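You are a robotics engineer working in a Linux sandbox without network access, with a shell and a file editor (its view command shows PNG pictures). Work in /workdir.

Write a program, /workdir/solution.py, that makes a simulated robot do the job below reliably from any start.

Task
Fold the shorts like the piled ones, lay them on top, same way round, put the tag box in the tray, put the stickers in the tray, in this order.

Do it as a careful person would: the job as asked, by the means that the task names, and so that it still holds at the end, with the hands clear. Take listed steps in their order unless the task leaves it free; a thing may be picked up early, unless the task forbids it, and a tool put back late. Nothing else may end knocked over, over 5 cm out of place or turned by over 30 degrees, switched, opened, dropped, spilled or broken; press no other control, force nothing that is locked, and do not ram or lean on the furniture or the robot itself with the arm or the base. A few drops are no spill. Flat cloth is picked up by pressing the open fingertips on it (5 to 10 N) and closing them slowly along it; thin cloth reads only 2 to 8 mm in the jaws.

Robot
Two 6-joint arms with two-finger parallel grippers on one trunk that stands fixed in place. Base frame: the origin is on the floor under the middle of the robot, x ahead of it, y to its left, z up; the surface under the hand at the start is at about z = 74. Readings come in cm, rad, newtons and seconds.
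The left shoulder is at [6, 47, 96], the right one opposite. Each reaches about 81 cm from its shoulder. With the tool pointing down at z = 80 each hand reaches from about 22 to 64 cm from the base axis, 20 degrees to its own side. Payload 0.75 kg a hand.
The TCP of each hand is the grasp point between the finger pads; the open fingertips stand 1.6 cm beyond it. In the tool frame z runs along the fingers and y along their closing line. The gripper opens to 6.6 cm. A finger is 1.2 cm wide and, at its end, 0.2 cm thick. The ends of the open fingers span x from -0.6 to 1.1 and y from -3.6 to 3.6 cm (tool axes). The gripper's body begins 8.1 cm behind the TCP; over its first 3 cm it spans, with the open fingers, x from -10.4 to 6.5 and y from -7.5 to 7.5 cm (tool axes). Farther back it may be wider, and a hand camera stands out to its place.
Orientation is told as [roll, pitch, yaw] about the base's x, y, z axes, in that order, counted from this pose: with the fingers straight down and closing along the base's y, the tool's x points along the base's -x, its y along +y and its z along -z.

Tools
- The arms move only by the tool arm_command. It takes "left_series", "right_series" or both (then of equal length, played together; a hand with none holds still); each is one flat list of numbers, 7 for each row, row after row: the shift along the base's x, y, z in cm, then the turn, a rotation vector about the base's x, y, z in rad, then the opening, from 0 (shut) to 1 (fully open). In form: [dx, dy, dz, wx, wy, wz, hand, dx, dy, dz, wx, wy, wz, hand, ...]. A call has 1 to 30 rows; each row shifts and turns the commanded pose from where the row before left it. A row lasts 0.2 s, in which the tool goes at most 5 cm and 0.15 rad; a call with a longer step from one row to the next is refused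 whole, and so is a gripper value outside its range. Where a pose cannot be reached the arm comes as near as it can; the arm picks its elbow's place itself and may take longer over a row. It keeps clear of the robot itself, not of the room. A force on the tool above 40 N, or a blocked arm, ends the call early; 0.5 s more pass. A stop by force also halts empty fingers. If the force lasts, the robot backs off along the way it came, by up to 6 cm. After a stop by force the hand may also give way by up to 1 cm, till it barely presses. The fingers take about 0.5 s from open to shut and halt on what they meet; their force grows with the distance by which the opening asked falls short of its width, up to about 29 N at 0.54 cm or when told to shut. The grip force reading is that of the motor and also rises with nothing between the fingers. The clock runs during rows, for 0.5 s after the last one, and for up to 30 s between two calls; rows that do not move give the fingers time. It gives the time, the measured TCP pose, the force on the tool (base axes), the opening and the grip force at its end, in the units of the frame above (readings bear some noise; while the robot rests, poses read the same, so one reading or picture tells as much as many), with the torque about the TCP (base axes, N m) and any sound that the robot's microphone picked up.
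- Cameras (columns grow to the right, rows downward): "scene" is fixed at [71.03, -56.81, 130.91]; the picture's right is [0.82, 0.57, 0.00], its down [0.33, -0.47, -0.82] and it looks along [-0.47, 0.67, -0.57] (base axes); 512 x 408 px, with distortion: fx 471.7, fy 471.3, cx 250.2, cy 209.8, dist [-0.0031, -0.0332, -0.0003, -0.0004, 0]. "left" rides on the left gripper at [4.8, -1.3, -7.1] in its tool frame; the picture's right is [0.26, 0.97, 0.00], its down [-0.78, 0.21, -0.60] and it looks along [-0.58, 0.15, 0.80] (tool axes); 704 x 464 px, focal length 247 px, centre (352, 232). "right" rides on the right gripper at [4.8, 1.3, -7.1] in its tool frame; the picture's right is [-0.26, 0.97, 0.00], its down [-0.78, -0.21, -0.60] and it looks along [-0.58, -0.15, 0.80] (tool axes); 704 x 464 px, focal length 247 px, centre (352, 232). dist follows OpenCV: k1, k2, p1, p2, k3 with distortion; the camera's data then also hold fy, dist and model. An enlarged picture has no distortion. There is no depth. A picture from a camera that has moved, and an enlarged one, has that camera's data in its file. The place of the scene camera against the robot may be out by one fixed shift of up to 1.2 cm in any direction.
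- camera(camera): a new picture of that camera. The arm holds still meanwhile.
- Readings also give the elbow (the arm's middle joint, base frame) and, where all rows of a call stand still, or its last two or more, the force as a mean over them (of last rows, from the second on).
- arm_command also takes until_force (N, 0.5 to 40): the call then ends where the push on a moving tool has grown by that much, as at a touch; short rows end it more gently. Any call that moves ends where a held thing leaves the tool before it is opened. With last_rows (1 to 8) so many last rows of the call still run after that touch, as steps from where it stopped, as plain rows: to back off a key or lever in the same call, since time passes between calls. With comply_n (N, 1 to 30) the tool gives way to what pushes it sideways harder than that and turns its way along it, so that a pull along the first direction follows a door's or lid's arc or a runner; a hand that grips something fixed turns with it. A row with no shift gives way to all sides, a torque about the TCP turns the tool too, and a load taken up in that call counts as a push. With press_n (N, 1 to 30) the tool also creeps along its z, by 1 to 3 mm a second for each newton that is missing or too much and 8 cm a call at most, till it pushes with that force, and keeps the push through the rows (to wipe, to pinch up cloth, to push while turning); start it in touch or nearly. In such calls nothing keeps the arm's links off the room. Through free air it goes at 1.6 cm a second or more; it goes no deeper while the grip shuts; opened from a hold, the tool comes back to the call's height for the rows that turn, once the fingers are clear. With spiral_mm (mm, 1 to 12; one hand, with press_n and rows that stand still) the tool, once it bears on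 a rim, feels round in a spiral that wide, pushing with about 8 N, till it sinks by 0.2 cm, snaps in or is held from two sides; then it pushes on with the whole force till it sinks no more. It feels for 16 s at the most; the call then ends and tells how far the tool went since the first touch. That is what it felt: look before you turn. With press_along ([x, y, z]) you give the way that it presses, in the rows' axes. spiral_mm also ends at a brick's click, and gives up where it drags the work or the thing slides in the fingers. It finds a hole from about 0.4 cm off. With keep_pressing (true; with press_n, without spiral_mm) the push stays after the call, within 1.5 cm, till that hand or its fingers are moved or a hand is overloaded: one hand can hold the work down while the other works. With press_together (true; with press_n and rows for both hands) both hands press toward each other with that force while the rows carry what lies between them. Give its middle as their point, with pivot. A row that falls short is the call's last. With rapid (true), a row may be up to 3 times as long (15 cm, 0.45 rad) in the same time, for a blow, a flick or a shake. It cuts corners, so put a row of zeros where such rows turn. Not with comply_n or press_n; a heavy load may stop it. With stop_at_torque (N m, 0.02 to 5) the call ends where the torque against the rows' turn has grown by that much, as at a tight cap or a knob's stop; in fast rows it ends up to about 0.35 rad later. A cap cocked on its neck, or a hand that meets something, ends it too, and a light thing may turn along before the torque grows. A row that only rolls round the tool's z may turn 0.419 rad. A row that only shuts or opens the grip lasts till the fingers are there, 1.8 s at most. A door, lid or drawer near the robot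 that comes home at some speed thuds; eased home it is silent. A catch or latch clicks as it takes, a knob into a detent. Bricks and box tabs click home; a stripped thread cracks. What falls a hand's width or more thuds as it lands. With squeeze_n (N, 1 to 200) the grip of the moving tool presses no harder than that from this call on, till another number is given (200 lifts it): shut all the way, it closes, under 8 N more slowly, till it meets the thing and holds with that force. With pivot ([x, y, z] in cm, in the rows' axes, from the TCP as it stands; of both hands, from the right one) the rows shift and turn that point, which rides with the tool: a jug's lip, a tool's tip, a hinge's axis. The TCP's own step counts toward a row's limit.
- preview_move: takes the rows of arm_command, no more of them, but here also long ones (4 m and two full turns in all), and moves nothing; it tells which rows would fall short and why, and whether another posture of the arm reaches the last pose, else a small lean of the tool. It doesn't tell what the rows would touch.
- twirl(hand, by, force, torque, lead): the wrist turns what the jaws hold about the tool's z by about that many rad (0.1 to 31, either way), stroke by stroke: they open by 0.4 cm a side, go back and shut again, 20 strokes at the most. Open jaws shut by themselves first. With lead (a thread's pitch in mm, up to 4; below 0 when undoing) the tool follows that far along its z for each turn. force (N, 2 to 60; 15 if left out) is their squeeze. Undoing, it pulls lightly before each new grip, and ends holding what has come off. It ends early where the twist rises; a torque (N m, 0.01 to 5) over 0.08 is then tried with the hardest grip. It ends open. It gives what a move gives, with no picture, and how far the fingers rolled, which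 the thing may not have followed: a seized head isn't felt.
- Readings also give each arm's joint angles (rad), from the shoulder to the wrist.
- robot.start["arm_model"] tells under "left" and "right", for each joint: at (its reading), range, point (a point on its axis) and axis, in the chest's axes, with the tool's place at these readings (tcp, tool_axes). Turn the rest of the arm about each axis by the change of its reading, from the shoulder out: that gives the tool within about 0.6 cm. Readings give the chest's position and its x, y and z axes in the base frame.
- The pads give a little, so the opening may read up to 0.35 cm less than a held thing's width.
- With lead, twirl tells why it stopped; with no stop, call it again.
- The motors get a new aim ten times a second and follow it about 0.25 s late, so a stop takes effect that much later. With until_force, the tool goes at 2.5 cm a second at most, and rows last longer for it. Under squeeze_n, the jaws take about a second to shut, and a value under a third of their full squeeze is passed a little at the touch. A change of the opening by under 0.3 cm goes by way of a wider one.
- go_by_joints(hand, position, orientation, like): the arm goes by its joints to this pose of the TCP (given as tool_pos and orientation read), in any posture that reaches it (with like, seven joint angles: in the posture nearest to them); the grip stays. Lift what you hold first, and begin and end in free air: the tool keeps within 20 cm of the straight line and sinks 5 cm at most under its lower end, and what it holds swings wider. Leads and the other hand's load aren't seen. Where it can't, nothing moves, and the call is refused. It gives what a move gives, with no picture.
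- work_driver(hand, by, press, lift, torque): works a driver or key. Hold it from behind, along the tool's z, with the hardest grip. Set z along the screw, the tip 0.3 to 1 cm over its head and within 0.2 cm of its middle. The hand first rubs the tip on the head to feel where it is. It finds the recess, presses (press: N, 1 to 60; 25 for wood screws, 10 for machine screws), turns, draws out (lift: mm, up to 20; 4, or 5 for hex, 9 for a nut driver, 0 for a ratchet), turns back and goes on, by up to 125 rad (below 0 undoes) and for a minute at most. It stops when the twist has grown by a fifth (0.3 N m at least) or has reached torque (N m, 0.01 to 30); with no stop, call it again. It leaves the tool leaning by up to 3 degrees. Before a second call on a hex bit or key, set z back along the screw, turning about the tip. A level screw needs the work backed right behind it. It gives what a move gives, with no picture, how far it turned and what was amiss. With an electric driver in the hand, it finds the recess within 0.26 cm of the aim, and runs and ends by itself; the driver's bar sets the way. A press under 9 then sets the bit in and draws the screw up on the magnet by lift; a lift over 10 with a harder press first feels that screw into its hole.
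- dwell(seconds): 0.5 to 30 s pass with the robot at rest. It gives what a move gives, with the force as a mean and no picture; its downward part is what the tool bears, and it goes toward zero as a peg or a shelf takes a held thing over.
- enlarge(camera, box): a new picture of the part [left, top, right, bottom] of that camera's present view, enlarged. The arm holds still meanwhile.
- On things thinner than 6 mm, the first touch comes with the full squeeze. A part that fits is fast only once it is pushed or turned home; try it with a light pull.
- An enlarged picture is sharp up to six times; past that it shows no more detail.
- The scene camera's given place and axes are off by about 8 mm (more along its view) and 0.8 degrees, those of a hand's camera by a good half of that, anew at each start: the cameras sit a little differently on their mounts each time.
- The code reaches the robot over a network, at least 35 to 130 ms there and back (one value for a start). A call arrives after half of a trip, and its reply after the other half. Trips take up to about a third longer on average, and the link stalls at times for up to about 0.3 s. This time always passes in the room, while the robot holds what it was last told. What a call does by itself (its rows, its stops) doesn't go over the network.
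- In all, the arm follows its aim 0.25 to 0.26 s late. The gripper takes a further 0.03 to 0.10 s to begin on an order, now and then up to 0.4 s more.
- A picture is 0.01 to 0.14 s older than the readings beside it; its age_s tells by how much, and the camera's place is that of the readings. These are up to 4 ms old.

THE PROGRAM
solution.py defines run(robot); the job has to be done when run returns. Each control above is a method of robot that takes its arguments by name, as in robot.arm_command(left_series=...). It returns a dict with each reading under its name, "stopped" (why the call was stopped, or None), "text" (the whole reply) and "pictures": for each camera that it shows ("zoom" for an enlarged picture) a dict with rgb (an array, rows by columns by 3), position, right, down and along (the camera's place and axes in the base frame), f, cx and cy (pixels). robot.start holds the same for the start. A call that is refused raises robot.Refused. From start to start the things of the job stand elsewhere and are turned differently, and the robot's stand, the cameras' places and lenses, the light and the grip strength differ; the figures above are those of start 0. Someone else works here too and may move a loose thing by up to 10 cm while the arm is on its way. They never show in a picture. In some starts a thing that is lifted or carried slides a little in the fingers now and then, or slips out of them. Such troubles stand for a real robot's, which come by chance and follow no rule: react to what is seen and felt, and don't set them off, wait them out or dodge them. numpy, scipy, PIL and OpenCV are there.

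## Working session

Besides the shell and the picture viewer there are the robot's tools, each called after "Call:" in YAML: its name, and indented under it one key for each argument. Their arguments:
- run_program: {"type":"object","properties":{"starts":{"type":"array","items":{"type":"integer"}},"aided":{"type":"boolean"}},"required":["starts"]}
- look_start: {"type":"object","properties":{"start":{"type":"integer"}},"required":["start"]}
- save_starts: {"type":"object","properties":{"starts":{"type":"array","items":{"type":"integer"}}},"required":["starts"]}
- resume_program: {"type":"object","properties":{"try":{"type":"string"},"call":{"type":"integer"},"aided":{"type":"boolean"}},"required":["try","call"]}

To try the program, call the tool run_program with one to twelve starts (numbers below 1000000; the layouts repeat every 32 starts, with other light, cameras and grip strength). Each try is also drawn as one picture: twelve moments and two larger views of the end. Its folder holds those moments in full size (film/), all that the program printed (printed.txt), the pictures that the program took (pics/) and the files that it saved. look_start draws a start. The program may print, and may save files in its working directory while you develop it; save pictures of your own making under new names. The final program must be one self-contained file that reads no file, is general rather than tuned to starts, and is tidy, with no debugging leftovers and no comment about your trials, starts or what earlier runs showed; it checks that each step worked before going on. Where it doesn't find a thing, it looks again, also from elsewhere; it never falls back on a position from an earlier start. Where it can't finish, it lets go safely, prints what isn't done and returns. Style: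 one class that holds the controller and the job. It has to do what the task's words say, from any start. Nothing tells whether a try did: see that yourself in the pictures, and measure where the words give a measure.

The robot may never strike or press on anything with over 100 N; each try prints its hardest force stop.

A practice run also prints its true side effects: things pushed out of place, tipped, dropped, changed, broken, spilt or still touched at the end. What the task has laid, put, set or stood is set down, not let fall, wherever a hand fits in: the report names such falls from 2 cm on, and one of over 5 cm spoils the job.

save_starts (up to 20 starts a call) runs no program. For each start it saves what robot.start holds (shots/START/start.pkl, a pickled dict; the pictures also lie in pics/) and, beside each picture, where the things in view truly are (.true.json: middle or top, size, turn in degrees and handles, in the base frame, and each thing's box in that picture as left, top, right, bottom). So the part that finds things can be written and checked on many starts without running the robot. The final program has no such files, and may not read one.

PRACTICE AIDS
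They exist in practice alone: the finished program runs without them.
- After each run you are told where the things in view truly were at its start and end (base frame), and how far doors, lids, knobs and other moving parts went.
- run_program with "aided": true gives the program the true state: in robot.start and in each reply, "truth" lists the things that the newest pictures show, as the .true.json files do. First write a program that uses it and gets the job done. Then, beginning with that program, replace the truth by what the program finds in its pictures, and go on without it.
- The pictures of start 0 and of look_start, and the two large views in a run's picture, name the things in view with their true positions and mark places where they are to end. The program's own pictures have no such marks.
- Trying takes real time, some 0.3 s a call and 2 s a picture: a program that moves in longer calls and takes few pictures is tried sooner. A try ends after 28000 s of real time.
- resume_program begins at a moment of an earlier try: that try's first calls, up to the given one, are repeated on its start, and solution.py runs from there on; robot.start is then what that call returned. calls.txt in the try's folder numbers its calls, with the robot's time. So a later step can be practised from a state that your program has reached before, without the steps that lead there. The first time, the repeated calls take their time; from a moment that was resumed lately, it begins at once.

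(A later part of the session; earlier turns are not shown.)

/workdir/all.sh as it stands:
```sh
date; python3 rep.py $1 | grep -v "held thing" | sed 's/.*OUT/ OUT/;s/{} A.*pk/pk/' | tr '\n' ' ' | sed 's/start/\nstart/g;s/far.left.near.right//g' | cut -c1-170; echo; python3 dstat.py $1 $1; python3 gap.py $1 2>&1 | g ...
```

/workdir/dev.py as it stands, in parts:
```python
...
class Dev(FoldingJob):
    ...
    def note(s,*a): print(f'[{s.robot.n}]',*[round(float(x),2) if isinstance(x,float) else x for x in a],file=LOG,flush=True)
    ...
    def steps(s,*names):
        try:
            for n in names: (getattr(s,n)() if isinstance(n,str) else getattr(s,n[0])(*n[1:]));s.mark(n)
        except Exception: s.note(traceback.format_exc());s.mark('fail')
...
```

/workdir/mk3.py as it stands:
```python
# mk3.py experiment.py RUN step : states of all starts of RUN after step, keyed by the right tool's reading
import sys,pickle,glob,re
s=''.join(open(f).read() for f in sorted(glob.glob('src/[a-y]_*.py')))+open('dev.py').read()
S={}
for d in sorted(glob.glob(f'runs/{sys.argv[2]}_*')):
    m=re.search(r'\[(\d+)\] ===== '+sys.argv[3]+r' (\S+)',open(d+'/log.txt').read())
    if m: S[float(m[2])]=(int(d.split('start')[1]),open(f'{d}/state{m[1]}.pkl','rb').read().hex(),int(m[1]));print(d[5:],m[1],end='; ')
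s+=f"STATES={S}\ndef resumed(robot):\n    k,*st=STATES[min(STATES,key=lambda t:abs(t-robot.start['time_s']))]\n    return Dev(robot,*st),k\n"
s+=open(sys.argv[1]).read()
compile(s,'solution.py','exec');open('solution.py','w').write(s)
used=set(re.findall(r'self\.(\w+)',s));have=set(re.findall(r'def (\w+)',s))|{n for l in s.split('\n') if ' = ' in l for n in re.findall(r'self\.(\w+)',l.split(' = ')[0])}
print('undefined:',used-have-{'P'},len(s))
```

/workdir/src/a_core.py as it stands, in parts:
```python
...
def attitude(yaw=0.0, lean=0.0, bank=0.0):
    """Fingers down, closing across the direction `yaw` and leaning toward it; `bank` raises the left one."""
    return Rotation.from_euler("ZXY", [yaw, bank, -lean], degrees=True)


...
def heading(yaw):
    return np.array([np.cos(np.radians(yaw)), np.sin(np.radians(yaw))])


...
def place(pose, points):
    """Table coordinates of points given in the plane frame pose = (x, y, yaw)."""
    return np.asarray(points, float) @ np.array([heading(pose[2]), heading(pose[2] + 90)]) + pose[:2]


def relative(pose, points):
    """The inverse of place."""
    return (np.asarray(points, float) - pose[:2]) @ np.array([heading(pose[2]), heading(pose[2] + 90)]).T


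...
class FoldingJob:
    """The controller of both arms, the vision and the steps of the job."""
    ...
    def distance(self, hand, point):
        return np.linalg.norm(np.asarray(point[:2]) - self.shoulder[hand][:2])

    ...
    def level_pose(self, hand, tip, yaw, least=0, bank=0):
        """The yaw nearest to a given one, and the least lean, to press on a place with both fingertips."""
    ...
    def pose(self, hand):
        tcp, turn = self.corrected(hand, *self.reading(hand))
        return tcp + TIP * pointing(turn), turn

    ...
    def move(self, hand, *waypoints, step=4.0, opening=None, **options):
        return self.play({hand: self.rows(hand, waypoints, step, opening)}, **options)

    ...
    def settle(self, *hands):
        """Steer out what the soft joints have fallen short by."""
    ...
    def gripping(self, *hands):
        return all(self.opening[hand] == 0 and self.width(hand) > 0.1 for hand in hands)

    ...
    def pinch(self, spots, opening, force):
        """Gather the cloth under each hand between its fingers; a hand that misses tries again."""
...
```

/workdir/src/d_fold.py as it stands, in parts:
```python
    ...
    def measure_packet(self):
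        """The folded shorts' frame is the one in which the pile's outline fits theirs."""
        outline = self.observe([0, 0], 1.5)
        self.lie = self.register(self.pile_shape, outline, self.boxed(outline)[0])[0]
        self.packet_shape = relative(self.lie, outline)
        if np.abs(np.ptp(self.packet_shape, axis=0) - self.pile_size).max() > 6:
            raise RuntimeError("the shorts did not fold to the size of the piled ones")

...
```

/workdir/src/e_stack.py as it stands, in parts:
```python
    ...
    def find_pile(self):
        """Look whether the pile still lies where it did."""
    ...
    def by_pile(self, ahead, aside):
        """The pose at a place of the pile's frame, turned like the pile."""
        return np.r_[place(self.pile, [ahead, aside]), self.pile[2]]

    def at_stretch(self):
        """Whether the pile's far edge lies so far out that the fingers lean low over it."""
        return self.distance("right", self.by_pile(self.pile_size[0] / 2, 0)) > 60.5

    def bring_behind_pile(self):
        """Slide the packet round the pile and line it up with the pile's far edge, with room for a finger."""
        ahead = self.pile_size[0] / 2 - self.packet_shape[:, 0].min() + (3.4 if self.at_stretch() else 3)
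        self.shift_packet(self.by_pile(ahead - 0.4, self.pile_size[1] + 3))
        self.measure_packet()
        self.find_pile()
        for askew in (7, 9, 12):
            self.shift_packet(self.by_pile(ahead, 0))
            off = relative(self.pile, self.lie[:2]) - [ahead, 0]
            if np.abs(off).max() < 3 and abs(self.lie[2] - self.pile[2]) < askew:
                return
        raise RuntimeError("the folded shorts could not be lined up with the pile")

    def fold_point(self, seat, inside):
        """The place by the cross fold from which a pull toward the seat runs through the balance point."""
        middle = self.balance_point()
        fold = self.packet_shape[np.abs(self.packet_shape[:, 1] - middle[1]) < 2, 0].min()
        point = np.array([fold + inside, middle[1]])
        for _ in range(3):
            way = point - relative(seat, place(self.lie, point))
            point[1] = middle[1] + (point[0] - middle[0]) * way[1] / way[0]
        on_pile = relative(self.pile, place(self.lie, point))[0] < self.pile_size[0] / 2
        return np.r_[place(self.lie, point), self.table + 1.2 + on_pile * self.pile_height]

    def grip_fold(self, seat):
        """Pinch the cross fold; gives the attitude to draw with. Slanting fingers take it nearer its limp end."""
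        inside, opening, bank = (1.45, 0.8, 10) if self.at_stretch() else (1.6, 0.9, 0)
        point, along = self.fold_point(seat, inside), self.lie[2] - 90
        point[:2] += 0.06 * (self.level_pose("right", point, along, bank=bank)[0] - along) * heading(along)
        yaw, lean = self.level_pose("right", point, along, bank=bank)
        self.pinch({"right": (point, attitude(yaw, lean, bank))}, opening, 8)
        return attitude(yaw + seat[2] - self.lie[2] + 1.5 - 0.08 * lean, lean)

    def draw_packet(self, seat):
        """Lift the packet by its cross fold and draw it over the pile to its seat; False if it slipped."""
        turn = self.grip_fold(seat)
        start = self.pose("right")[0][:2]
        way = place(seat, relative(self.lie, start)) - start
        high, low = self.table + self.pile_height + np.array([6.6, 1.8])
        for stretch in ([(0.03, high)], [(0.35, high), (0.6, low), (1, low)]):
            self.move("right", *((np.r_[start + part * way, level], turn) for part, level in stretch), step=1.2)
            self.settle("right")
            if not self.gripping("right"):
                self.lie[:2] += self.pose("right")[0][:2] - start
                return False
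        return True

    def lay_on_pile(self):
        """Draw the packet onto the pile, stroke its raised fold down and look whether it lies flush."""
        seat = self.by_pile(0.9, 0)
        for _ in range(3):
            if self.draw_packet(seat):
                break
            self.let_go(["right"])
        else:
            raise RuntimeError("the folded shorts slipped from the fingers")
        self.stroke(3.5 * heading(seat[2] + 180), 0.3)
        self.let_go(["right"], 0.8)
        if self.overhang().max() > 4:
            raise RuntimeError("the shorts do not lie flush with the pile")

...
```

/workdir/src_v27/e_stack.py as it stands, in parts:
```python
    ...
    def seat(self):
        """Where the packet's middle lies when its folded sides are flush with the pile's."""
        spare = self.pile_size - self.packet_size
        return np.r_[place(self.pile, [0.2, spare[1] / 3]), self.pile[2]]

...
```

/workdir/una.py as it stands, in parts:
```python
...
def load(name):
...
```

```bash
cd /workdir && cat src/f_tray.py; sh all.sh 064
```

```text
    # ------------------------------------------------------------------ the tray

    @staticmethod
    def top_face(name, yaw, cell):
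        """A picture of a thing's white top face: the box's rectangle or the roll's ring."""
        length, width, _ = SIZES[name]
        steps = np.arange(-round(4.5 / cell), round(4.5 / cell) + 1) * cell
        own = np.abs(relative(np.array([0, 0, yaw]), np.stack(np.meshgrid(steps, steps), -1)))
        if name == "tag box":
            inside = ([length / 2, width / 2] - own).min(-1)
        else:
            radius = np.linalg.norm(own, axis=-1)
            inside = np.minimum(width / 2 - radius, radius - 0.235 * width)
        return np.clip(0.5 + inside / (2 * cell), 0, 1).astype(np.float32)

    @staticmethod
    def edge_field(picture):
        """The strength of a picture's edges and their direction, whichever side is the brighter."""
        slopes = np.gradient(picture)
        angle = 2 * np.arctan2(*slopes)
        return np.hypot(*slopes), np.array([np.cos(angle), np.sin(angle)])

    def spot_thing(self, view, name, around, reach, base=0.0):
        """The plane pose at which a thing's top face fits the view's edges best, and the fit (0 to 1)."""
        cell = CELL / 2
        steps = np.arange(-reach - 5, reach + 5, cell)
        cells = np.stack(np.broadcast_arrays(around[0] + steps[None], around[1] + steps[:, None],
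                                             self.table + base + SIZES[name][2]), -1)
        pixels = np.clip(self.project(view, cells), -9, 9999).astype(np.float32)
        white = cv2.remap(view["smooth"].min(2), pixels, None, cv2.INTER_LINEAR, borderMode=cv2.BORDER_REPLICATE)
        pale = (view["labels"] <= BARE) & (view["smooth"].min(2) > 0.3 * white.max())
        pale = cv2.remap(pale.astype(np.float32), pixels, None, cv2.INTER_NEAREST)
        ink = cv2.morphologyEx(white, cv2.MORPH_BLACKHAT, np.ones((13, 13), np.uint8))
        ink = np.clip(ink / 10 - 0.5, 0, 1) * cv2.erode(cv2.dilate(pale, np.ones((7, 7))), np.ones((15, 15)))
        strength, seen = self.edge_field(cv2.GaussianBlur(white, (0, 0), 1))
        seen *= strength / (strength + 1.5)
        within = np.linalg.norm(cells[..., :2] - around[:2], axis=-1) < reach
        best = (None, -1.0)
        for yaw in range(0, 180, 4 if name == "tag box" else 180):
            face = self.top_face(name, yaw, cell)
            strength, wanted = self.edge_field(face)
            fit = sum(cv2.filter2D(seen[i], -1, wanted[i] * strength / strength.sum()) for i in (0, 1))
            fit *= within * cv2.filter2D(pale, -1, face / face.sum())
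            if name == "tag box":
                label = cv2.erode(face, np.ones((11, 11)))
                fit *= np.minimum(cv2.filter2D(ink, -1, label / label.sum()) / 0.08, 1)
            if fit.max() > best[1]:
                best = np.r_[cells.reshape(-1, 3)[fit.argmax(), :2], yaw], fit.max()
        return best

    def find_tray(self):
        """Find the tray from afar, then measure its rim from two sides."""
        beside = place(self.first_lie, [12, self.hem_width + 12])
        for shift in ((0, 0), (0, 18), (15, 0), (0, -18)):
            views = self.look("left", beside + shift, 28)
            found = [line for line in self.outlines(self.top_view(views, TRAY_RIM, TRAY))
                     if self.boxed(line)[1].max() < 25]
            if found:
                centre = found[0].mean(0)
                views += self.look("left", centre + [3, 4], 20, -70)
                for line in self.outlines(self.top_view(views, TRAY_RIM, TRAY)):
                    if np.linalg.norm(line.mean(0) - centre) < 3:
                        self.tray, self.tray_size = self.boxed(line)
                        return
        raise RuntimeError("the tray was not found")

    def base_at(self, point):
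        """The height of what a thing stands on at a place."""
        return TRAY_FLOOR if (np.abs(relative(self.tray, point[:2])) < self.tray_size / 2).all() else 0.0

    def find_thing(self, name):
        best = (None, 0.0)
        for ahead, aside, height, yaw in ((-17, 4, 30, 0), (-10, 20, 24, -60), (-17, -6, 20, 0), (-17, 14, 20, 0),
                                          (0, 12, 26, 0), (-3, -8, 26, -30)):
            for view in self.look("left", self.tray[:2] + [ahead, aside], height, yaw):
                best = max(best, self.spot_thing(view, name, self.tray[:2] + [-8, 2], 30), key=lambda found: found[1])
            if best[1] > 0.7:
                break
        if best[1] < 0.5:
            raise RuntimeError(f"the {name} was not found")
        return best[0]

    def grip_yaw(self, name, pose, others):
        """Across the box; round the roll, where the fingers have the most room."""
        if name == "tag box":
            return wrap(pose[2] + 20, 180) - 20

        def room(yaw):
            fingers = place(np.r_[pose[:2], yaw], [[0, -4], [0, 4]])
            gaps = [np.linalg.norm(np.maximum(np.abs(relative(other, fingers)) - np.array(size[:2]) / 2, 0), axis=1)
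                    for other, size in others]
            return min(np.min(gaps), 3) - abs(yaw) / 200

        return max(range(-90, 90, 10), key=room)

    def pick(self, name):
        """Centre the open fingers over the thing by sight, then grip it; False if that failed."""
        pose = self.find_thing(name)
        _, width, height = SIZES[name]
        base = self.base_at(pose)
        yaw = self.grip_yaw(name, pose, [(self.tray, self.tray_size)])
        self.travel("left", np.r_[pose[:2], self.table + 8], attitude(yaw), opening=1)
        for _ in range(3):
            seen, fit = self.spot_thing(self.snap("left"), name, pose, 4, base)
            if fit < 0.45:
                return False
            moved, pose = np.linalg.norm(seen[:2] - pose[:2]), seen
            if name == "tag box":
                yaw += wrap(pose[2] - yaw, 180)
            if moved < 1:
                break
            self.move("left", (np.r_[pose[:2], self.table + 8], attitude(yaw)))
        grip = np.r_[pose[:2], self.table + base + 0.9]
        for tilt in (0, 5, 10, 15):
            turn = attitude(0, -tilt) * attitude(yaw)
            if self.possible("left", grip - 0.3 * UP, turn):
                break
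        for tip in (grip + (height + 0.2) * UP, grip):
            self.move("left", (tip, turn), step=1.2)
            self.settle("left")
        self.hold(["left"], 7, opening=0, squeeze_n=20)
        return self.holds(name)

    def holds(self, name):
        return abs(self.width("left") - SIZES[name][1]) < 0.6

    def set_in_tray(self, name):
        """Carry the held thing just over the rim and stand it on the tray's floor; False if it slipped."""
        aside, yaw = (-2.7, 0) if name == "tag box" else (3.7, -90)
        start, turn = self.goal["left"]
        end, end_turn = place(self.tray, [0, aside]), attitude(self.tray[2] + yaw)
        level = self.table + TRAY_RIM + 2.7
        for tip, attitude_there in ((np.r_[start[:2], level], turn), (np.r_[end, level], end_turn),
                                    (np.r_[end, self.table + 2.4], end_turn)):
            arrived = self.move("left", (tip, attitude_there), step=2)
            if not (arrived and self.holds(name)):
                return False
            self.settle("left")
        self.press(["left"], 2)
        return self.holds(name)

    def put_in_tray(self, name):
        for _ in range(4):
            self.find_tray()
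            done = self.pick(name) and self.set_in_tray(name)
            spot = self.pose("left")[0]
            self.let_go(["left"], min(1, (SIZES[name][1] + 1.1) / FULL_WIDTH))
            if done:
                pose, fit = self.spot_thing(self.snap("left"), name, spot, 3, TRAY_FLOOR)
                if fit > 0.5 and self.base_at(pose):
                    return
        raise RuntimeError(f"the {name} could not be put in the tray")

    # ------------------------------------------------------------------ the job

    def fold(self):
        self.survey()
        self.fold_waist()
        self.fold_leg()
        self.tuck_legs()
        self.square_packet()

    def stack(self):
        self.bring_behind_pile()
        self.lay_on_pile()
        self.park("right")

    def withdraw(self):
        """Set down whatever is still held and take both hands away."""
        holding = [hand for hand in HANDS if self.gripping(hand)]
        if holding:
            self.press(holding, 3)
            self.let_go(holding, 1)
        for hand in HANDS:
            self.park(hand)

    def run(self):
        steps = [("fold the shorts", self.fold), ("lay them on the pile", self.stack),
                 ("put the tag box in the tray", lambda: self.put_in_tray("tag box")),
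                 ("put the stickers in the tray", lambda: self.put_in_tray("stickers"))]
        try:
            while steps:
                steps[0][1]()
                steps.pop(0)
        except (RuntimeError, self.robot.Refused) as trouble:
            print(f"Stopped: {trouble}. Not done: {', '.join(name for name, _ in steps)}.")
        self.withdraw()
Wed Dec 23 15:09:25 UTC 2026

start1 pk [27.5 30. ]   OUT  [0.8 -0.9 -0.5 -0.6] h 3.5 0.3 
start121 pk [26.9 30.7]   OUT  [0.6 0.2 -1.2 -0.2] h 3.3 0.31 
start25 pk [27.6 30.5]   OUT  [1.2 0.7 -0.2 -1.4] h 2.8 0.32 
start33 pk [26.7 31. ]   OUT  [1. -0.6 0.3 0.2] h 2.7 0.31 
start49 pk [27.4 30.4]   OUT  [-0.2 0.4 -0.5 -1.8] h 3.7 0.32 
start57 pk [27.4 30.3]   OUT  [1.6 -0.5 -2.5 -1.1] h 3.8 0.32 
start58 pk [27.8 31.5]   OUT  [1. -0.8 0.7 -0.8] h 3.3 0.32 
start65 pk [27.6 30.1]   OUT  [2.8 -0.9 -1.1 0.5] h 3.6 0.32 
start79 pk [27.7 30.3]   OUT  [-1. -0. 0.5 -1.1] h 2.7 0.3     ! [269] STOP stopped in row 1 (right hand): the force on the tool passed its limit at 40 N (the readings ar
start89 pk [27.4 29.5]   OUT  [1.6 0.1 -1.9 -1.5] h 3.2 0.31 
start93 pk [27.2 30. ]   OUT  [-1.2 0.1 1. -0.5] h 3.1 0.31 
start97 pk [27.9 29.7]     !     raise RuntimeError("the folded shorts could not be lined up with the pile")     ! RuntimeError: the folded shorts could not be lined up w

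064_start1 ['[-11.9   1.7] -59.01 39'] shift [0.6 0.5] yaw -1.3 size [28.  31.9] -> [28. 30.]
064_start121 ['[-12.   2.] -71.04 36'] shift [ 0.2 -0.9] yaw -1.6 size [27.6 31.9] -> [26.8 31.5]
064_start25 ['[-12.2   1.8] -71.8 30'] shift [0.4 0.8] yaw 4.3 size [27.7 31.8] -> [29.1 31.1]
064_start33 ['[-12.1   1.6] -61.53 37'] shift [ 1.2 -0.3] yaw -3.9 size [26.5 31.6] -> [28.7 30.9]
064_start49 ['[-12.3   1.9] -81.91 36'] shift [0.2 0.5] yaw 7.1 size [27. 32.] -> [27.3 30.4]
064_start57 ['[-12.5   1.9] -71.92 33'] shift [ 1.3 -0.1] yaw 2.7 size [26.6 31.6] -> [27.4 30.2]
064_start58 ['[-12.5   2. ] -79.5 35'] shift [ 0.  -0.3] yaw -0.9 size [27.5 30.9] -> [29.2 29. ]
064_start65 ['[-12.1   1.8] -53.31 42'] shift [ 1.6 -1.2] yaw -5.0 size [28.1 31.4] -> [28.8 31. ]
064_start79 ['[-12.4   1.9] -90.72 32'] shift [-0.9  0.5] yaw 0.9 size [28.1 32. ] -> [27.2 30.3]
064_start89 ['[-12.3   2. ] -71.55 33'] shift [1.3 0.2] yaw 3.2 size [27.7 31.9] -> [27.8 30.4]
064_start93 ['[-11.9   1.6] -80.8 25'] shift [-0.9  0.8] yaw 0.7 size [27.6 32.3] -> [27.4 31.1]
run k q lean gap finger-pile fold-finger zopen zshut grip lifted
64 33 32 37 2.6 1.5 1.2 2.4 1.6 3.1 3.1
64 49 4 36 3.0 1.5 1.5 1.8 1.4 9.3 7.1
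64 25 17 30 3.2 1.7 1.4 2.0 1.6 9.6 7.3
64 89 17 33 3.3 1.9 1.4 2.1 1.7 8.5 6.6
64 57 17 33 3.2 1.9 1.3 2.3 1.3 4.2 3.6
64 58 11 35 3.3 2.0 1.4 2.0 1.9 8.2 4.9
64 79 -0 32 3.5 2.4 1.1 1.3 1.4 9.4 8.5
64 1 30 39 3.4 2.4 1.0 2.3 1.6 7.0 6.2
64 121 17 36 3.6 2.6 1.0 1.4 1.5 8.1 6.9
64 65 33 42 4.1 3.4 0.7 1.9 1.2 4.2 3.8
```

```bash
cd /workdir && cat runs/064_start97/printed.txt | cut -c1-220 | tail -60; cat x3.py; cat var.sh; cat res.py; cat dev.py
```

```text
def run(robot):
    j=Dev(robot)
    j.P=dict()
    j.steps('survey','fold_waist','fold_leg','tuck_legs','square_packet','bring_behind_pile','draw_onto_pile','show')
cp x4.py x5.py; echo "VAR=dict($1)" >> x5.py; python3 mk3.py x5.py ${2:-047} bring_behind_pile >/dev/null
# res.py FROM TO : summary of resumed draws
from off import *
import re
np.set_printoptions(precision=1)
for d in sorted(glob.glob('runs/*')):
    if not int(sys.argv[1])<=int(d[5:8])<=int(sys.argv[-1]): continue
    j=loadrun(d[5:]);L=open(d+'/log.txt').read()
    if 'draw [' not in L: print(d,'no draw');continue
    t=[shortsT(v) for v in j.V if shortsT(v)][-1]
    c=relative(j.pile,np.array(t['own_corners']+[t['neck']]+t['corners'])[:,:2])
    R=re.findall(r'r tip \[(.*?)\].* w (\S+) (8?)',L[L.index('draw ['):]);i=max(i for i,x in enumerate(R) if x[2]);w0=max(float(r[1]) for r in R[:i]);g=[r for r in R[:i] if float(r[1])>w0-.25][-1]
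    print(d[5:],*re.findall(r'VAR (.*)',L.replace("'",'')),*re.findall(r'draw \[.*\] (.*)',L),'z',round(float(g[0].split()[2])-74,1),'grip',R[i][1],R[i+2][1],'OUT',np.r_[c.max(0),-c.min(0)]-np.array([13.9,15.85]*2),'hem',c[0],c[1],'h',round(t['top_z']-77.2,1),t['lies_open'],'FAIL' if 'Error' in L else '')

import pickle,time,traceback
np.set_printoptions(precision=1,suppress=True,linewidth=200)
LOG=open('log.txt','w')
class Rec:
    def __init__(s,r): s.r=r;s.start=r.start;s.Refused=r.Refused;s.n=0;s.truth=r.start.get('truth',[])
    def __getattr__(s,k):
        def f(**kw):
            s.n+=1;o=getattr(s.r,k)(**kw)
            if k=='camera': s.truth=o.get('truth',[])
            return o
        return f
class Dev(FoldingJob):
    def __init__(s,robot,state=None,n0=0):
        super().__init__(Rec(robot));s.V=[];s.robot.n=n0
        if state: s.__dict__.update(pickle.loads(bytes.fromhex(state)))
    def note(s,*a): print(f'[{s.robot.n}]',*[round(float(x),2) if isinstance(x,float) else x for x in a],file=LOG,flush=True)
    def mark(s,name):
        s.note('=====',name,s.reply['time_s'])
        pickle.dump({k:v for k,v in s.__dict__.items() if k not in('robot','reply','V')},open(f'state{s.robot.n}.pkl','wb'))
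    def play(s,tracks,**kw):
        r=super().play(tracks,**kw);q=s.reply
        extra=[l for l in q['text'].split('\n') if not l.startswith(('left_','right_','chest','time_s','right joints','left joints'))]
        for h in tracks: s.note('  .',h[0],'tip',s.pose(h)[0],'goal',s.goal[h][0],'F',q[h+'_contact_force'],'w',q[h+'_gripper_width'],kw.get('press_n',''),q['stopped'] or '',*extra)
        if not r: s.note('STOP',q['stopped'],*extra)
        return r
    def snap(s,h,picture=None):
        v=super().snap(h,picture);s.V.append({k:x for k,x in v.items() if k not in('rgb','smooth','labels')});s.V[-1].update(n=s.robot.n,truth=s.robot.truth)
        cv2.imwrite(f'v{s.robot.n:03d}_{h}.png',v['rgb'][...,::-1]);pickle.dump(s.V,open('views.pkl','wb'))
        for t in s.robot.truth:
            if 'own_corners' in t:
                m=(t['own_corners'],t['neck'],t['top_z'])
                if m!=getattr(s,'lastT',None): s.note('T',*m)
                s.lastT=m
        return v
    def calibrate(s,views):
        super().calibrate(views);s.note('cal',[np.degrees(e[:6]) for e in s.errors.values()])
    def steps(s,*names):
        try:
            for n in names: (getattr(s,n)() if isinstance(n,str) else getattr(s,n[0])(*n[1:]));s.mark(n)
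        except Exception: s.note(traceback.format_exc());s.mark('fail')
    def peek(s,*cams):
        for c in cams or('scene',):
            v=s.robot.camera(camera=c)['pictures'][c]
            if c=='left':
                q=np.array([v['right'],v['down'],v['along']])@(np.r_[s.pile[:2]+[8,10],77]-v['position']);u=v['f']*q[:2]/q[2]+[v['cx'],v['cy']]
                z=s.robot.enlarge(camera=c,box=[int(x) for x in(u[0]-110,u[1]-70,u[0]+110,u[1]+70)])['pictures']['zoom']['rgb'];cv2.imwrite(f'z{s.robot.n:03d}.png',z[::-1,::-1,::-1])
        for t in s.robot.truth:
            if 'own_corners' in t: s.note('T',t['own_corners'],t['neck'],t['top_z'])
    def zoom(s,point,half=20,c='left'):
        v=s.robot.camera(camera=c)['pictures'][c];v=dict(v,hand=c,sensitivity=s.sensitivity(c,*s.reading(c),np.array(v['position']),camera=True))
        u=s.project(v,np.array(point,float));r=half*v['f']/((point-v['position'])@v['along'])
        z=s.robot.enlarge(camera=c,box=[int(x) for x in np.clip((u[0]-r,u[1]-r*.66,u[0]+r,u[1]+r*.66),0,(703,463,703,463))])['pictures']['zoom']['rgb'];cv2.imwrite(f'z{s.robot.n:03d}.png',z[::-1,::-1,::-1])
        for t in s.robot.truth:
            if 'own_corners' in t: s.note('T',t['own_corners'],t['neck'],t['top_z'])
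    def own(s,c='right'):
        z=s.robot.camera(camera=c)['pictures'][c]['rgb'];cv2.imwrite(f'z{s.robot.n:03d}.png',z[::-1,::-1,::-1])
    def find_mount(s,h,views):
        r=super().find_mount(h,views);s.note('mount',h,s.errors[h][12:].round(2).tolist(),r);return r
    def show(s):
        s.park('right');s.travel('left',np.array([33,max(s.pile[1]+66,-14),112.]),attitude(-88,50),0);s.zoom(np.r_[s.pile[:2],77],24);s.park('left')
    def draw_onto_pile(s): s.lay_on_pile()
    def draw_packet(s,seat):
        far=s.at_stretch();p=s.fold_point(seat,1.35 if far else 1.6)[:2];s.note('draw',relative(s.lie,p),*s.level_pose('right',np.r_[p,75.2],s.lie[2]-90,0,10*far));return super().draw_packet(seat)
def after(name,f):
    def g(s,*a,**k):
        r=getattr(FoldingJob,name)(s,*a,**k);s.note(*f(s,r,a));return r
    setattr(Dev,name,g)
after('measure_pile',lambda s,r,a:("shorts",s.lie,s.length,s.hem_width,s.waist_width,"pile",s.pile,s.pile_size,s.pile_height))
after('bring_waist_near',lambda s,r,a:("near",s.lie))
after('find_right_half',lambda s,r,a:("half",s.lie))
after('find_half',lambda s,r,a:("folded half",s.lie,r))
after('measure_packet',lambda s,r,a:("packet",s.lie,np.ptp(s.packet_shape,axis=0)))
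after('find_pile',lambda s,r,a:("pile again",s.pile))
after('shift_packet',lambda s,r,a:("shift",a[0],"got",s.lie-a[0]))
after('overhang',lambda s,r,a:("stack",r.ravel()))
after('find_tray',lambda s,r,a:("tray",s.tray,s.tray_size))
after('spot_thing',lambda s,r,a:("spot",a[1],a[3],*r))
after('spread_packet',lambda s,r,a:("spread",float(a[0])))
```

```bash
cd /workdir && sed -n '/===== square_packet/,$p' runs/064_start97/log.txt | cut -c1-200 | grep -v "^\[[0-9]*\]   \. r tip.*w [06]\.[0-9]*  $" | head -90
```

```text
[198] ===== square_packet 306.7
[203]   . r tip [ 37.7 -11.7  76. ] goal [ 37.6 -12.1  76. ] F [-3.7, -4.4, 12.8] w 6.59 9.67 
[204]   . r tip [ 37.8 -11.7  76. ] goal [ 37.6 -12.1  76. ] F [-2.6, -4.3, 12.6] w 6.59 9.67 
[206]   . r tip [ 76.8 -42.4  75.6] goal [ 76.5 -44.5  75.6] F [-10.8, 2.3, 11.4] w 6.57 9.67 
[207]   . r tip [ 77.7 -43.6  75.6] goal [ 77.4 -46.   75.6] F [-10.6, 4.0, 11.8] w 6.57 9.67 
[208]   . r tip [ 77.8 -43.7  75.6] goal [ 77.3 -46.4  75.6] F [7.0, 3.2, 10.9] w 6.57 9.67 
[212] T [[83.5, -62.1, 74.1], [89.5, -62.1, 74.2], [97.3, -49.6, 74.5], [96.9, -47.7, 76.2]] [95.8, -29.8, 74.4] 77.9
[218] shift [ 82.4 -45.9  -1. ] got [-0.4 -0.1  1.4]
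[226] packet [ 81.9 -46.1   0.5] [29.6 31.4]
[234] pile again [ 51.3 -77.9  -1. ]
[239]   . r tip [ 72.9 -41.4  75.8] goal [ 71.9 -41.1  75.8] F [-8.7, 0.0, 11.8] w 6.59 12 
[240]   . r tip [ 73.  -41.4  75.8] goal [ 71.9 -41.1  75.8] F [-7.5, 0.0, 13.9] w 6.59 12 
[241]   . r tip [ 73.7 -71.   75.4] goal [ 71.3 -72.8  75.4] F [-6.2, 5.6, 13.5] w 6.59 12 
[242]   . r tip [ 73.7 -73.5  75.4] goal [ 71.2 -75.3  75.4] F [-5.3, 6.0, 14.3] w 6.59 12 
[246] T [[90.3, -90.8, 74.1], [96.1, -89.2, 74.2], [99.9, -74.9, 74.1], [99.3, -73.3, 76.2]] [93.3, -56.4, 74.3] 77.9
[252] shift [ 82.3 -78.5  -1. ] got [ 1.6  3.1 18.2]
[257]   . r tip [ 71.4 -73.7  75.5] goal [ 70.8 -73.4  75.5] F [-4.7, 1.8, 9.3] w 6.57 12 
[258]   . r tip [ 71.7 -73.7  75.4] goal [ 70.8 -73.4  75.4] F [-9.7, 4.6, 12.9] w 6.57 12 
[259]   . r tip [ 71.4 -73.6  75.4] goal [ 70.5 -72.5  75.4] F [4.4, -2.7, 11.4] w 6.53 12 
[260]   . r tip [ 71.2 -73.5  75.4] goal [ 70.5 -71.7  75.4] F [4.5, -3.5, 11.3] w 6.53 12 
[261]   . r tip [ 71.2 -73.3  75.4] goal [ 70.6 -71.   75.4] F [7.9, -5.5, 9.7] w 6.51 12 
[265] T [[89.2, -90.7, 74.1], [95.1, -89.4, 74.2], [99.8, -75.6, 74.3], [99.3, -73.9, 76.2]] [94.8, -56.6, 74.3] 78.0
[271] shift [ 82.3 -78.5  -1. ] got [ 1.5  3.5 14. ]
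[276]   . r tip [ 72.  -72.   75.5] goal [ 71.1 -72.   75.5] F [-10.5, 5.1, 10.1] w 6.57 12 
[277]   . r tip [ 72.2 -72.1  75.4] goal [ 71.1 -72.   75.4] F [-8.0, 3.2, 14.0] w 6.57 12 
[278]   . r tip [ 72.1 -72.3  75.4] goal [ 70.6 -72.5  75.4] F [-9.6, 3.0, 12.7] w 6.57 12 
[279]   . r tip [ 72.1 -72.3  75.4] goal [ 70.3 -72.8  75.4] F [9.7, -4.1, 11.2] w 6.59 12 
[280]   . r tip [ 72.  -72.3  75.4] goal [ 70.  -73.1  75.4] F [10.4, -1.8, 10.8] w 6.59 12 
[284] T [[89.5, -91.0, 74.1], [95.4, -89.8, 74.2], [99.9, -76.0, 74.2], [99.6, -74.3, 76.1]] [95.1, -56.9, 74.3] 78.0
[290] shift [ 82.3 -78.5  -1. ] got [ 1.8  3.3 14.1]
[290] Traceback (most recent call last):
  File "solution.py", line 1094, in steps
    for n in names: (getattr(s,n)() if isinstance(n,str) else getattr(s,n[0])(*n[1:]));s.mark(n)
                     ~~~~~~~~~~~~^^
  File "solution.py", line 813, in bring_behind_pile
    raise RuntimeError("the folded shorts could not be lined up with the pile")
RuntimeError: the folded shorts could not be lined up with the pile

[290] ===== fail 433.6
```

```bash
cd /workdir && for s in 1 33 65 97; do echo == $s; grep -h "shift\|packet \|pile again\|shorts" runs/064_start$s/log.txt | cut -c1-160; done; ls runs | sed 's/_.*//' | uniq -c | tail -25 | tr '\n' ' '
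```

```text
== 1
[54] shorts [ 29.8 -28.   -0.3] 47.42 31.75 19.74 pile [ 51.3 -77.9  -1. ] [26.8 29.8] 3.26
[171] packet [ 41.8 -13.3  -2. ] [27.5 30. ]
[198] packet [ 41.9 -14.   -0.9] [27.5 31.7]
[198] ===== square_packet 318.9
[216] shift [ 81.7 -45.7  -1. ] got [-0.7 -0.2  0.6]
[224] packet [ 81.1 -46.1   0.3] [28.2 31.2]
[232] pile again [ 51.2 -77.9  -1.1]
[250] shift [ 81.5 -78.5  -1.1] got [-0.4  0.4  2.4]
== 33
[53] shorts [ 29.8 -27.9  -0.3] 47.55 31.75 19.63 pile [ 51.3 -78.   -1. ] [26.8 29.7] 3.28
[170] packet [ 42.3 -12.7  -2.7] [26.7 31. ]
[196] packet [ 42.5 -13.3  -0.6] [27.2 32.1]
[196] ===== square_packet 295.6
[213] shift [ 82.  -45.9  -1. ] got [-0.4 -0.1  1. ]
[221] packet [ 81.6 -46.   -0.2] [28.  31.4]
[229] pile again [ 51.2 -78.   -1.1]
[247] shift [ 81.8 -78.6  -1.1] got [-1.2 -0.5 -2. ]
== 65
[55] shorts [ 29.9 -27.9  -0.3] 47.45 31.62 19.63 pile [ 51.4 -77.9  -1.1] [26.9 29.9] 3.17
[175] packet [ 41.8 -13.   -4.1] [27.6 30.1]
[200] packet [ 41.9 -13.7  -2.3] [27.3 31.3]
[227] packet [ 42. -14.  -2.] [27.5 31.6]
[227] ===== square_packet 347.5
[245] shift [ 82.2 -45.6  -1.1] got [-0.2 -0.1  1.4]
[253] packet [ 82.1 -45.9   0.4] [27.8 30.9]
[261] pile again [ 51.4 -77.9  -1.2]
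[279] shift [ 82.  -78.5  -1.2] got [0.3 1.1 5.1]
== 97
[54] shorts [ 29.8 -27.9  -0.3] 47.42 31.73 19.74 pile [ 51.2 -78.   -1. ] [26.9 29.7] 3.24
[171] packet [ 42.3 -12.7  -4. ] [27.9 29.7]
[198] packet [ 42.5 -13.7  -2.5] [28.7 31.9]
[198] ===== square_packet 306.7
[218] shift [ 82.4 -45.9  -1. ] got [-0.4 -0.1  1.4]
[226] packet [ 81.9 -46.1   0.5] [29.6 31.4]
[234] pile again [ 51.3 -77.9  -1. ]
[252] shift [ 82.3 -78.5  -1. ] got [ 1.6  3.1 18.2]
[271] shift [ 82.3 -78.5  -1. ] got [ 1.5  3.5 14. ]
[290] shift [ 82.3 -78.5  -1. ] got [ 1.8  3.3 14.1]
    raise RuntimeError("the folded shorts could not be lined up with the pile")
RuntimeError: the folded shorts could not be lined up with the pile
     12 040       1 041      12 042      12 043      12 044      12 045      12 046      12 047       1 048       1 049       1 050       1 051       1 052       1 053       1 054       1 055       1 056       1 057       1 058       1 059      12 060       1 061       1 062       1 063      12 064 
```

```bash
cd /workdir && python3 -c "
import pickle,numpy as np
P=pickle.load(open('piles.pkl','rb'))
R=[]
for k in range(32):
    p=P[k][0];c=np.array(p['centre'][:2]);a=np.radians(p['yaw']+90);h=np.array([np.cos(a),np.sin(a)])
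    R.append((round(np.linalg.norm(c+13.4*h-[6,-47]),1),round(np.linalg.norm(c+27.2*h-[6,-47]),1),k,c.round(1).tolist(),round(p['yaw']+90,1)))
for r in sorted(R)[::-1]: print(*r)
"; cat x4.py mk3.py; cat runs/064_start97/calls.txt | sed -n '195,202p' | cut -c1-120
```

```text
67.4 79.9 1 [52.1, -78.7] 0.0
66.4 77.8 26 [44.1, -88.4] -2.0
65.7 77.3 17 [47.7, -83.6] 3.0
65.1 77.5 25 [50.5, -77.0] 1.0
64.6 76.1 15 [42.6, -87.5] -2.0
63.8 74.6 30 [42.5, -87.8] 4.0
63.1 73.4 14 [42.7, -87.4] 8.0
62.2 74.6 29 [47.4, -76.4] 0.0
60.9 72.0 10 [42.4, -83.3] 5.0
60.4 72.3 19 [44.7, -78.2] 3.0
60.1 71.7 24 [40.6, -82.9] -1.0
59.6 70.7 12 [41.4, -82.4] 5.0
59.4 72.3 4 [45.5, -72.9] -5.0
59.2 72.2 23 [47.8, -68.3] 0.0
58.5 71.0 27 [44.6, -73.7] 0.0
58.3 70.1 22 [38.7, -82.0] -3.0
58.1 69.9 6 [41.1, -79.2] 1.0
57.9 70.1 31 [41.9, -77.1] -1.0
57.2 69.9 5 [43.0, -73.3] -3.0
56.7 69.6 0 [42.5, -72.8] -5.0
56.5 69.6 9 [44.9, -67.6] -3.0
56.5 68.4 16 [35.6, -82.4] -6.0
56.2 67.9 13 [38.6, -79.6] 1.0
55.8 68.0 7 [42.2, -73.6] 4.0
55.8 67.8 18 [39.5, -77.3] 0.0
55.2 68.2 2 [44.0, -67.0] 0.0
55.2 65.9 8 [35.3, -82.9] 4.0
54.6 67.3 3 [40.8, -72.2] -2.0
54.3 66.9 20 [40.7, -72.0] -1.0
54.0 66.6 21 [43.4, -67.3] 7.0
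53.5 65.8 11 [38.6, -74.0] -1.0
49.1 62.0 28 [37.6, -66.6] 0.0
def draw_packet(self, seat):
    P=self.P
    start = self.fold_point(seat, P['inside'])+[0,P['side'],0]
    yaw, lean = self.level_pose("right", start, self.lie[2] - 90, bank=P['bank'])
    self.note('draw',relative(self.lie,start[:2]),yaw,lean)
    self.pinch({"right": (start, attitude(yaw, lean, P['bank']))}, P['open'], 8)
    start = self.pose("right")[0][:2]
    way = place(seat, relative(self.lie, start)) - start
    y=seat[2] - 88.5 + P['q'] * (yaw + 90 - self.lie[2]) - 0.08 * lean
    high, low = self.table + self.pile_height + np.array([P['high'], 1.8])
    W=[(np.r_[start + part * way, level], attitude(y+dy,lean+dl)) for part,level,dl,dy in[(0.03,high,P['dl'],P['dy']),(P['a'], high,P['dl'],P['dy']),(P['b'], low,0,0), (1, low,0,0)]]
    self.move("right",W[0],step=1.2);self.settle('right')
    self.move("right",*W[1:],step=1.2);self.settle('right')
    return True
Dev.draw_packet=draw_packet
def run(robot):
    j,k=resumed(robot);j.P=dict(inside=2.1,bank=10,open=0.9,q=0.4,dl=0,dy=0,high=6.6,a=0.35,b=0.6,side=0);j.P.update(VAR);j.note('VAR',VAR)
    j.steps('draw_onto_pile')
# mk3.py experiment.py RUN step : states of all starts of RUN after step, keyed by the right tool's reading
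import sys,pickle,glob,re
s=''.join(open(f).read() for f in sorted(glob.glob('src/[a-y]_*.py')))+open('dev.py').read()
S={}
for d in sorted(glob.glob(f'runs/{sys.argv[2]}_*')):
    m=re.search(r'\[(\d+)\] ===== '+sys.argv[3]+r' (\S+)',open(d+'/log.txt').read())
    if m: S[float(m[2])]=(int(d.split('start')[1]),open(f'{d}/state{m[1]}.pkl','rb').read().hex(),int(m[1]));print(d[5:],m[1],end='; ')
s+=f"STATES={S}\ndef resumed(robot):\n    k,*st=STATES[min(STATES,key=lambda t:abs(t-robot.start['time_s']))]\n    return Dev(robot,*st),k\n"
s+=open(sys.argv[1]).read()
compile(s,'solution.py','exec');open('solution.py','w').write(s)
used=set(re.findall(r'self\.(\w+)',s));have=set(re.findall(r'def (\w+)',s))|{n for l in s.split('\n') if ' = ' in l for n in re.findall(r'self\.(\w+)',l.split(' = ')[0])}
print('undefined:',used-have-{'P'},len(s))
195 305.4 s arm_command
196 305.5 s camera
197 306.7 s arm_command
198 306.9 s camera
199 309.9 s arm_command
200 310.7 s arm_command
201 311.5 s arm_command
202 312.5 s arm_command
```

```bash
cd /workdir && cp -r src src_v64 && python3 - <<'E'
p='src/e_stack.py';s=open(p).read()
a=s.index('    def bring_behind_pile');b=s.index('    def fold_point')
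s=s[:a]+'''    def lane(self):
        """How far behind the pile's middle the packet leaves room for a finger and stays in reach."""
        touching = self.pile_size[0] / 2 - self.packet_shape[:, 0].min()
        spare = 82 - self.distance("right", self.by_pile(touching, 0))
        return touching + np.clip(spare, 2.7, 3.4 if self.at_stretch() else 3)

    def bring_behind_pile(self):
        """Slide the packet round the pile and line it up with the pile's far edge."""
        ahead = self.lane()
        for allowed in (7, 8, 10, 12):
            if relative(self.pile, self.lie[:2])[1] > 8 or self.lie[2] - self.pile[2] > 9:
                self.shift_packet(self.by_pile(ahead - 0.4, self.pile_size[1] + 3))
                self.measure_packet()
                self.find_pile()
            self.shift_packet(self.by_pile(ahead, 0))
            off = relative(self.pile, self.lie[:2]) - [ahead, 0]
            if np.abs(off).max() < 3 and abs(self.lie[2] - self.pile[2]) < allowed:
                return
        raise RuntimeError("the folded shorts could not be lined up with the pile")

'''+s[b:]
a=s.index('    def grip_fold');b=s.index('    def lay_on_pile')
s=s[:a]+'''    def grip_fold(self, seat):
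        """Pinch the cross fold; gives the hand's turn from square to it and its lean.

        Slanting fingers take the fold nearer its limp end.
        """
        inside, opening, bank = (1.45, 0.8, 10) if self.at_stretch() else (1.6, 0.9, 0)
        point, along = self.fold_point(seat, inside), self.lie[2] - 90
        point[:2] += 0.06 * (self.level_pose("right", point, along, bank=bank)[0] - along) * heading(along)
        yaw, lean = self.level_pose("right", point, along, bank=bank)
        self.pinch({"right": (point, attitude(yaw, lean, bank))}, opening, 8)
        return yaw - along, lean

    def draw_packet(self, seat):
        """Lift the packet by its cross fold and draw it over the pile to its seat; False if it slipped."""
        askew, lean = self.grip_fold(seat)
        turn = attitude(seat[2] - 88.5 + askew - 0.08 * lean, lean)
        start = self.pose("right")[0][:2]
        way = place(seat, relative(self.lie, start) - [0.03 * askew, 0]) - start
        high, low = self.table + self.pile_height + np.array([6.6, 1.8])
        for stretch in ([(0.03, high)], [(0.35, high), (0.6, low), (1, low)]):
            self.move("right", *((np.r_[start + part * way, level], turn) for part, level in stretch), step=1.2)
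            self.settle("right")
            if not self.gripping("right"):
                self.lie[:2] += self.pose("right")[0][:2] - start
                return False
        return True

'''+s[b:]
open(p,'w').write(s)
E
cat > x8.py <<'E'
def shift_packet(self,target):
    self.count=getattr(self,'count',0)+1
    if self.count<=2: target=target+[EXTRA,0,0]
    FoldingJob.shift_packet(self,target);self.note("shift",target,"got",self.lie-target)
Dev.shift_packet=shift_packet
EXTRA=1.0
def run(robot):
    j,k=resumed(robot)
    j.steps('bring_behind_pile','draw_onto_pile','show')
E
python3 mk3.py x8.py 064 square_packet
```

```text
064_start1 198; 064_start121 193; 064_start25 197; 064_start33 196; 064_start49 193; 064_start57 195; 064_start58 159; 064_start65 227; 064_start79 207; 064_start89 194; 064_start93 214; 064_start97 198; undefined: {'count'} 1002394
```

Call:
resume_program:
  try: "064_start97"
  call: 198
  aided: true

```text
start 97: the program ran to its end; ended at 459 s after 108 calls; force stops 0; side effects: shorts pile was pushed out of place; picture: runs/065_start97/film.png
truly, at the start (base frame, cm): red shorts middle [53.8, -28.0, 74.3], its own corners (two of the hem, then the upper outer ends) [[30.0, 3.7, 74.6], [30.0, -59.7, 74.6], [78.0, -47.8, 74.7], [77.9, -8.5, 75.1]], the middle of its top edge [78.0, -28.0, 74.2], 100% lying open; tag box middle [31.6, 14.6, 75.4], turned 27.0 degrees; order tray top [53.0, 16.0, 74.4], turned -90.0 degrees; stickers middle [40.9, 11.5, 75.3], turned 91.0 degrees; tray middle [53.0, 16.0, 76.0], turned -90.0 degrees
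truly, at the end (base frame, cm): red shorts middle [81.6, -77.9, 74.9], its own corners (two of the hem, then the upper outer ends) [[97.3, -69.0, 74.1], [95.1, -64.7, 74.3], [80.5, -61.5, 74.5], [78.4, -62.1, 76.3]], the middle of its top edge [63.5, -70.6, 74.2], 32% lying open; tag box middle [31.6, 14.6, 75.4], turned 27.0 degrees; order tray top [53.0, 16.0, 74.4], turned -90.0 degrees; stickers middle [40.9, 11.5, 75.3], turned 91.0 degrees; folded red shorts middle [43.2, -83.9, 76.4], turned -137.0 degrees; folded red shorts middle [46.6, -83.1, 74.8], turned -130.0 degrees
```

```bash
cd /workdir && cut -c1-200 runs/065_start97/log.txt | grep -v "^\[[0-9]*\]   \. r tip.*w [06]\.[0-9]*  $" | head -70
```

```text
[203]   . r tip [ 37.4 -11.7  76. ] goal [ 37.3 -12.1  76. ] F [-3.6, -4.0, 11.2] w 6.59 9.97 
[204]   . r tip [ 37.4 -11.7  76. ] goal [ 37.3 -12.1  76. ] F [-4.1, -4.5, 13.4] w 6.59 9.97 
[206]   . r tip [ 76.7 -42.3  75.7] goal [ 76.5 -44.5  75.7] F [-9.6, 1.2, 11.5] w 6.59 9.97 
[207]   . r tip [ 77.7 -43.5  75.7] goal [ 77.4 -46.2  75.7] F [-8.7, 3.3, 11.5] w 6.57 9.97 
[208]   . r tip [ 77.7 -43.7  75.7] goal [ 77.3 -46.7  75.7] F [-7.8, 2.5, 10.4] w 6.57 9.97 
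[212] T [[83.7, -62.2, 74.1], [89.8, -62.2, 74.2], [97.6, -49.6, 74.5], [97.2, -47.8, 76.2]] [96.1, -29.9, 74.4] 77.9
[218] shift [ 82.7 -45.8  -1. ] got [-0.4 -0.2  1.2]
[226] packet [ 82.2 -46.1   0.4] [29.5 31.4]
[234] pile again [ 51.3 -77.9  -1.1]
[239]   . r tip [ 72.9 -41.4  75.8] goal [ 72.  -41.1  75.8] F [-5.9, -1.3, 10.5] w 6.59 12 
[240]   . r tip [ 73.1 -41.4  75.7] goal [ 72.  -41.1  75.7] F [-7.5, -0.4, 14.5] w 6.59 12 
[241]   . r tip [ 73.9 -70.3  75.3] goal [ 71.3 -72.7  75.3] F [-7.6, 8.1, 15.7] w 6.59 12 
[242]   . r tip [ 73.4 -74.3  75.3] goal [ 71.  -75.9  75.3] F [-6.5, 7.6, 14.0] w 6.59 12 
[243]   . r tip [ 73.4 -74.4  75.3] goal [ 71.2 -75.2  75.3] F [4.3, 0.1, 12.5] w 6.59 12 
[247] T [[99.5, -68.4, 73.0], [99.7, -64.3, 72.6], [92.2, -52.1, 74.5], [91.0, -51.2, 76.2]] [73.9, -46.1, 74.3] 78.0
[253] shift [ 82.6 -78.5  -1.1] got [ -1.2  10.  -44.2]
[258]   . r tip [ 76.  -60.6  75.6] goal [ 75.4 -60.5  75.6] F [-6.2, 0.4, 12.4] w 6.57 12 
[259]   . r tip [ 76.2 -60.7  75.6] goal [ 75.4 -60.5  75.6] F [-7.3, 1.2, 14.0] w 6.57 12 
[260]   . r tip [ 73.8 -52.3  75.6] goal [ 73.8 -52.3  75.6] F [-0.8, -2.2, 12.3] w 6.59 12  right hand out of reach, approached as far as the arm can: row 8 (row 8: the arm can't take that pose from 
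[260] STOP None right hand out of reach, approached as far as the arm can: row 8 (row 8: the arm can't take that pose from this posture; short by 0.1 cm and 0.0 rad)
[261]   . r tip [ 73.8 -52.3  75.6] goal [ 73.8 -52.3  75.6] F [-0.6, -2.8, 13.0] w 6.59 12  right hand out of reach, approached as far as the arm can: row 1 (row 1: the arm can't take that pose from 
[261] STOP None right hand out of reach, approached as far as the arm can: row 1 (row 1: the arm can't take that pose from this posture; short by 1.5 cm and 0.052 rad)
[262]   . r tip [ 73.8 -52.2  75.6] goal [ 73.8 -52.2  75.6] F [0.1, -2.1, 14.2] w 6.59 12  right hand out of reach, approached as far as the arm can: row 1 (row 1: the arm can't take that pose from t
[262] STOP None right hand out of reach, approached as far as the arm can: row 1 (row 1: the arm can't take that pose from this posture; short by 1.5 cm and 0.052 rad)
[264]   . r tip [ 73.7 -52.2  75.5] goal [ 73.7 -52.2  75.5] F [0.0, -2.4, 13.2] w 6.59   right hand out of reach, approached as far as the arm can: row 2 (row 2: the arm can't take that pose from thi
[264] STOP None right hand out of reach, approached as far as the arm can: row 2 (row 2: the arm can't take that pose from this posture; short by 1.8 cm and 0.017 rad)
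[266] T [[98.5, -61.1, 74.0], [99.5, -56.6, 73.2], [91.4, -44.1, 74.5], [89.4, -42.9, 76.3]] [73.3, -37.2, 74.1] 77.8
[272] shift [ 81.8 -45.8  -1.1] got [ -0.3 -11.2  36. ]
[280] packet [ 80.4 -55.3 -16.1] [32.3 30. ]
[288] pile again [ 49.7 -79.4  -9.5]
[293]   . r tip [ 71.7 -48.8  75.3] goal [ 70.7 -48.9  75.3] F [-6.0, 0.2, 11.9] w 6.59 12 
[294]   . r tip [ 71.8 -48.8  75.2] goal [ 70.7 -48.9  75.2] F [-4.8, 0.0, 13.3] w 6.59 12 
[295]   . r tip [ 70.9 -75.8  75.1] goal [ 68.1 -78.6  75.1] F [-5.6, 7.4, 13.6] w 6.53 12 
[296]   . r tip [ 70.6 -79.1  75. ] goal [ 67.6 -81.8  75. ] F [-5.1, 8.1, 12.6] w 6.53 12 
[300] T [[97.3, -69.0, 74.1], [95.1, -64.7, 74.3], [80.5, -61.5, 74.5], [78.4, -62.1, 76.3]] [63.5, -70.6, 74.2] 77.9
[306] shift [ 79.6 -84.4  -9.5] got [ 0.3  7.6 36.7]
[306] Traceback (most recent call last):
  File "solution.py", line 1105, in steps
    for n in names: (getattr(s,n)() if isinstance(n,str) else getattr(s,n[0])(*n[1:]));s.mark(n)
                     ~~~~~~~~~~~~^^
  File "solution.py", line 813, in bring_behind_pile
    self.shift_packet(self.by_pile(ahead - 0.4, self.pile_size[1] + 3))
    ~~~~~~~~~~~~~~~~~^^^^^^^^^^^^^^^^^^^^^^^^^^^^^^^^^^^^^^^^^^^^^^^^^^
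  File "solution.py", line 1152, in shift_packet
    FoldingJob.shift_packet(self,target);self.note("shift",target,"got",self.lie-target)
    ~~~~~~~~~~~~~~~~~~~~~~~^^^^^^^^^^^^^
  File "solution.py", line 753, in shift_packet
    self.slide(target, point, 1.2, min(6 + lever, 12), lag)
    ~~~~~~~~~~^^^^^^^^^^^^^^^^^^^^^^^^^^^^^^^^^^^^^^^^^^^^^
  File "solution.py", line 590, in slide
    lean = max(self.level_pose("right", tip, yaw)[1] for tip, yaw in zip(ends, yaws))
  File "solution.py", line 590, in <genexpr>
    lean = max(self.level_pose("right", tip, yaw)[1] for tip, yaw in zip(ends, yaws))
               ~~~~~~~~~~~~~~~^^^^^^^^^^^^^^^^^^^
  File "solution.py", line 137, in level_pose
    raise RuntimeError(f"the {hand} hand cannot press at {np.round(tip)}")
RuntimeError: the right hand cannot press at [ 71. -82.  75.]

[306] ===== fail 458.6
```

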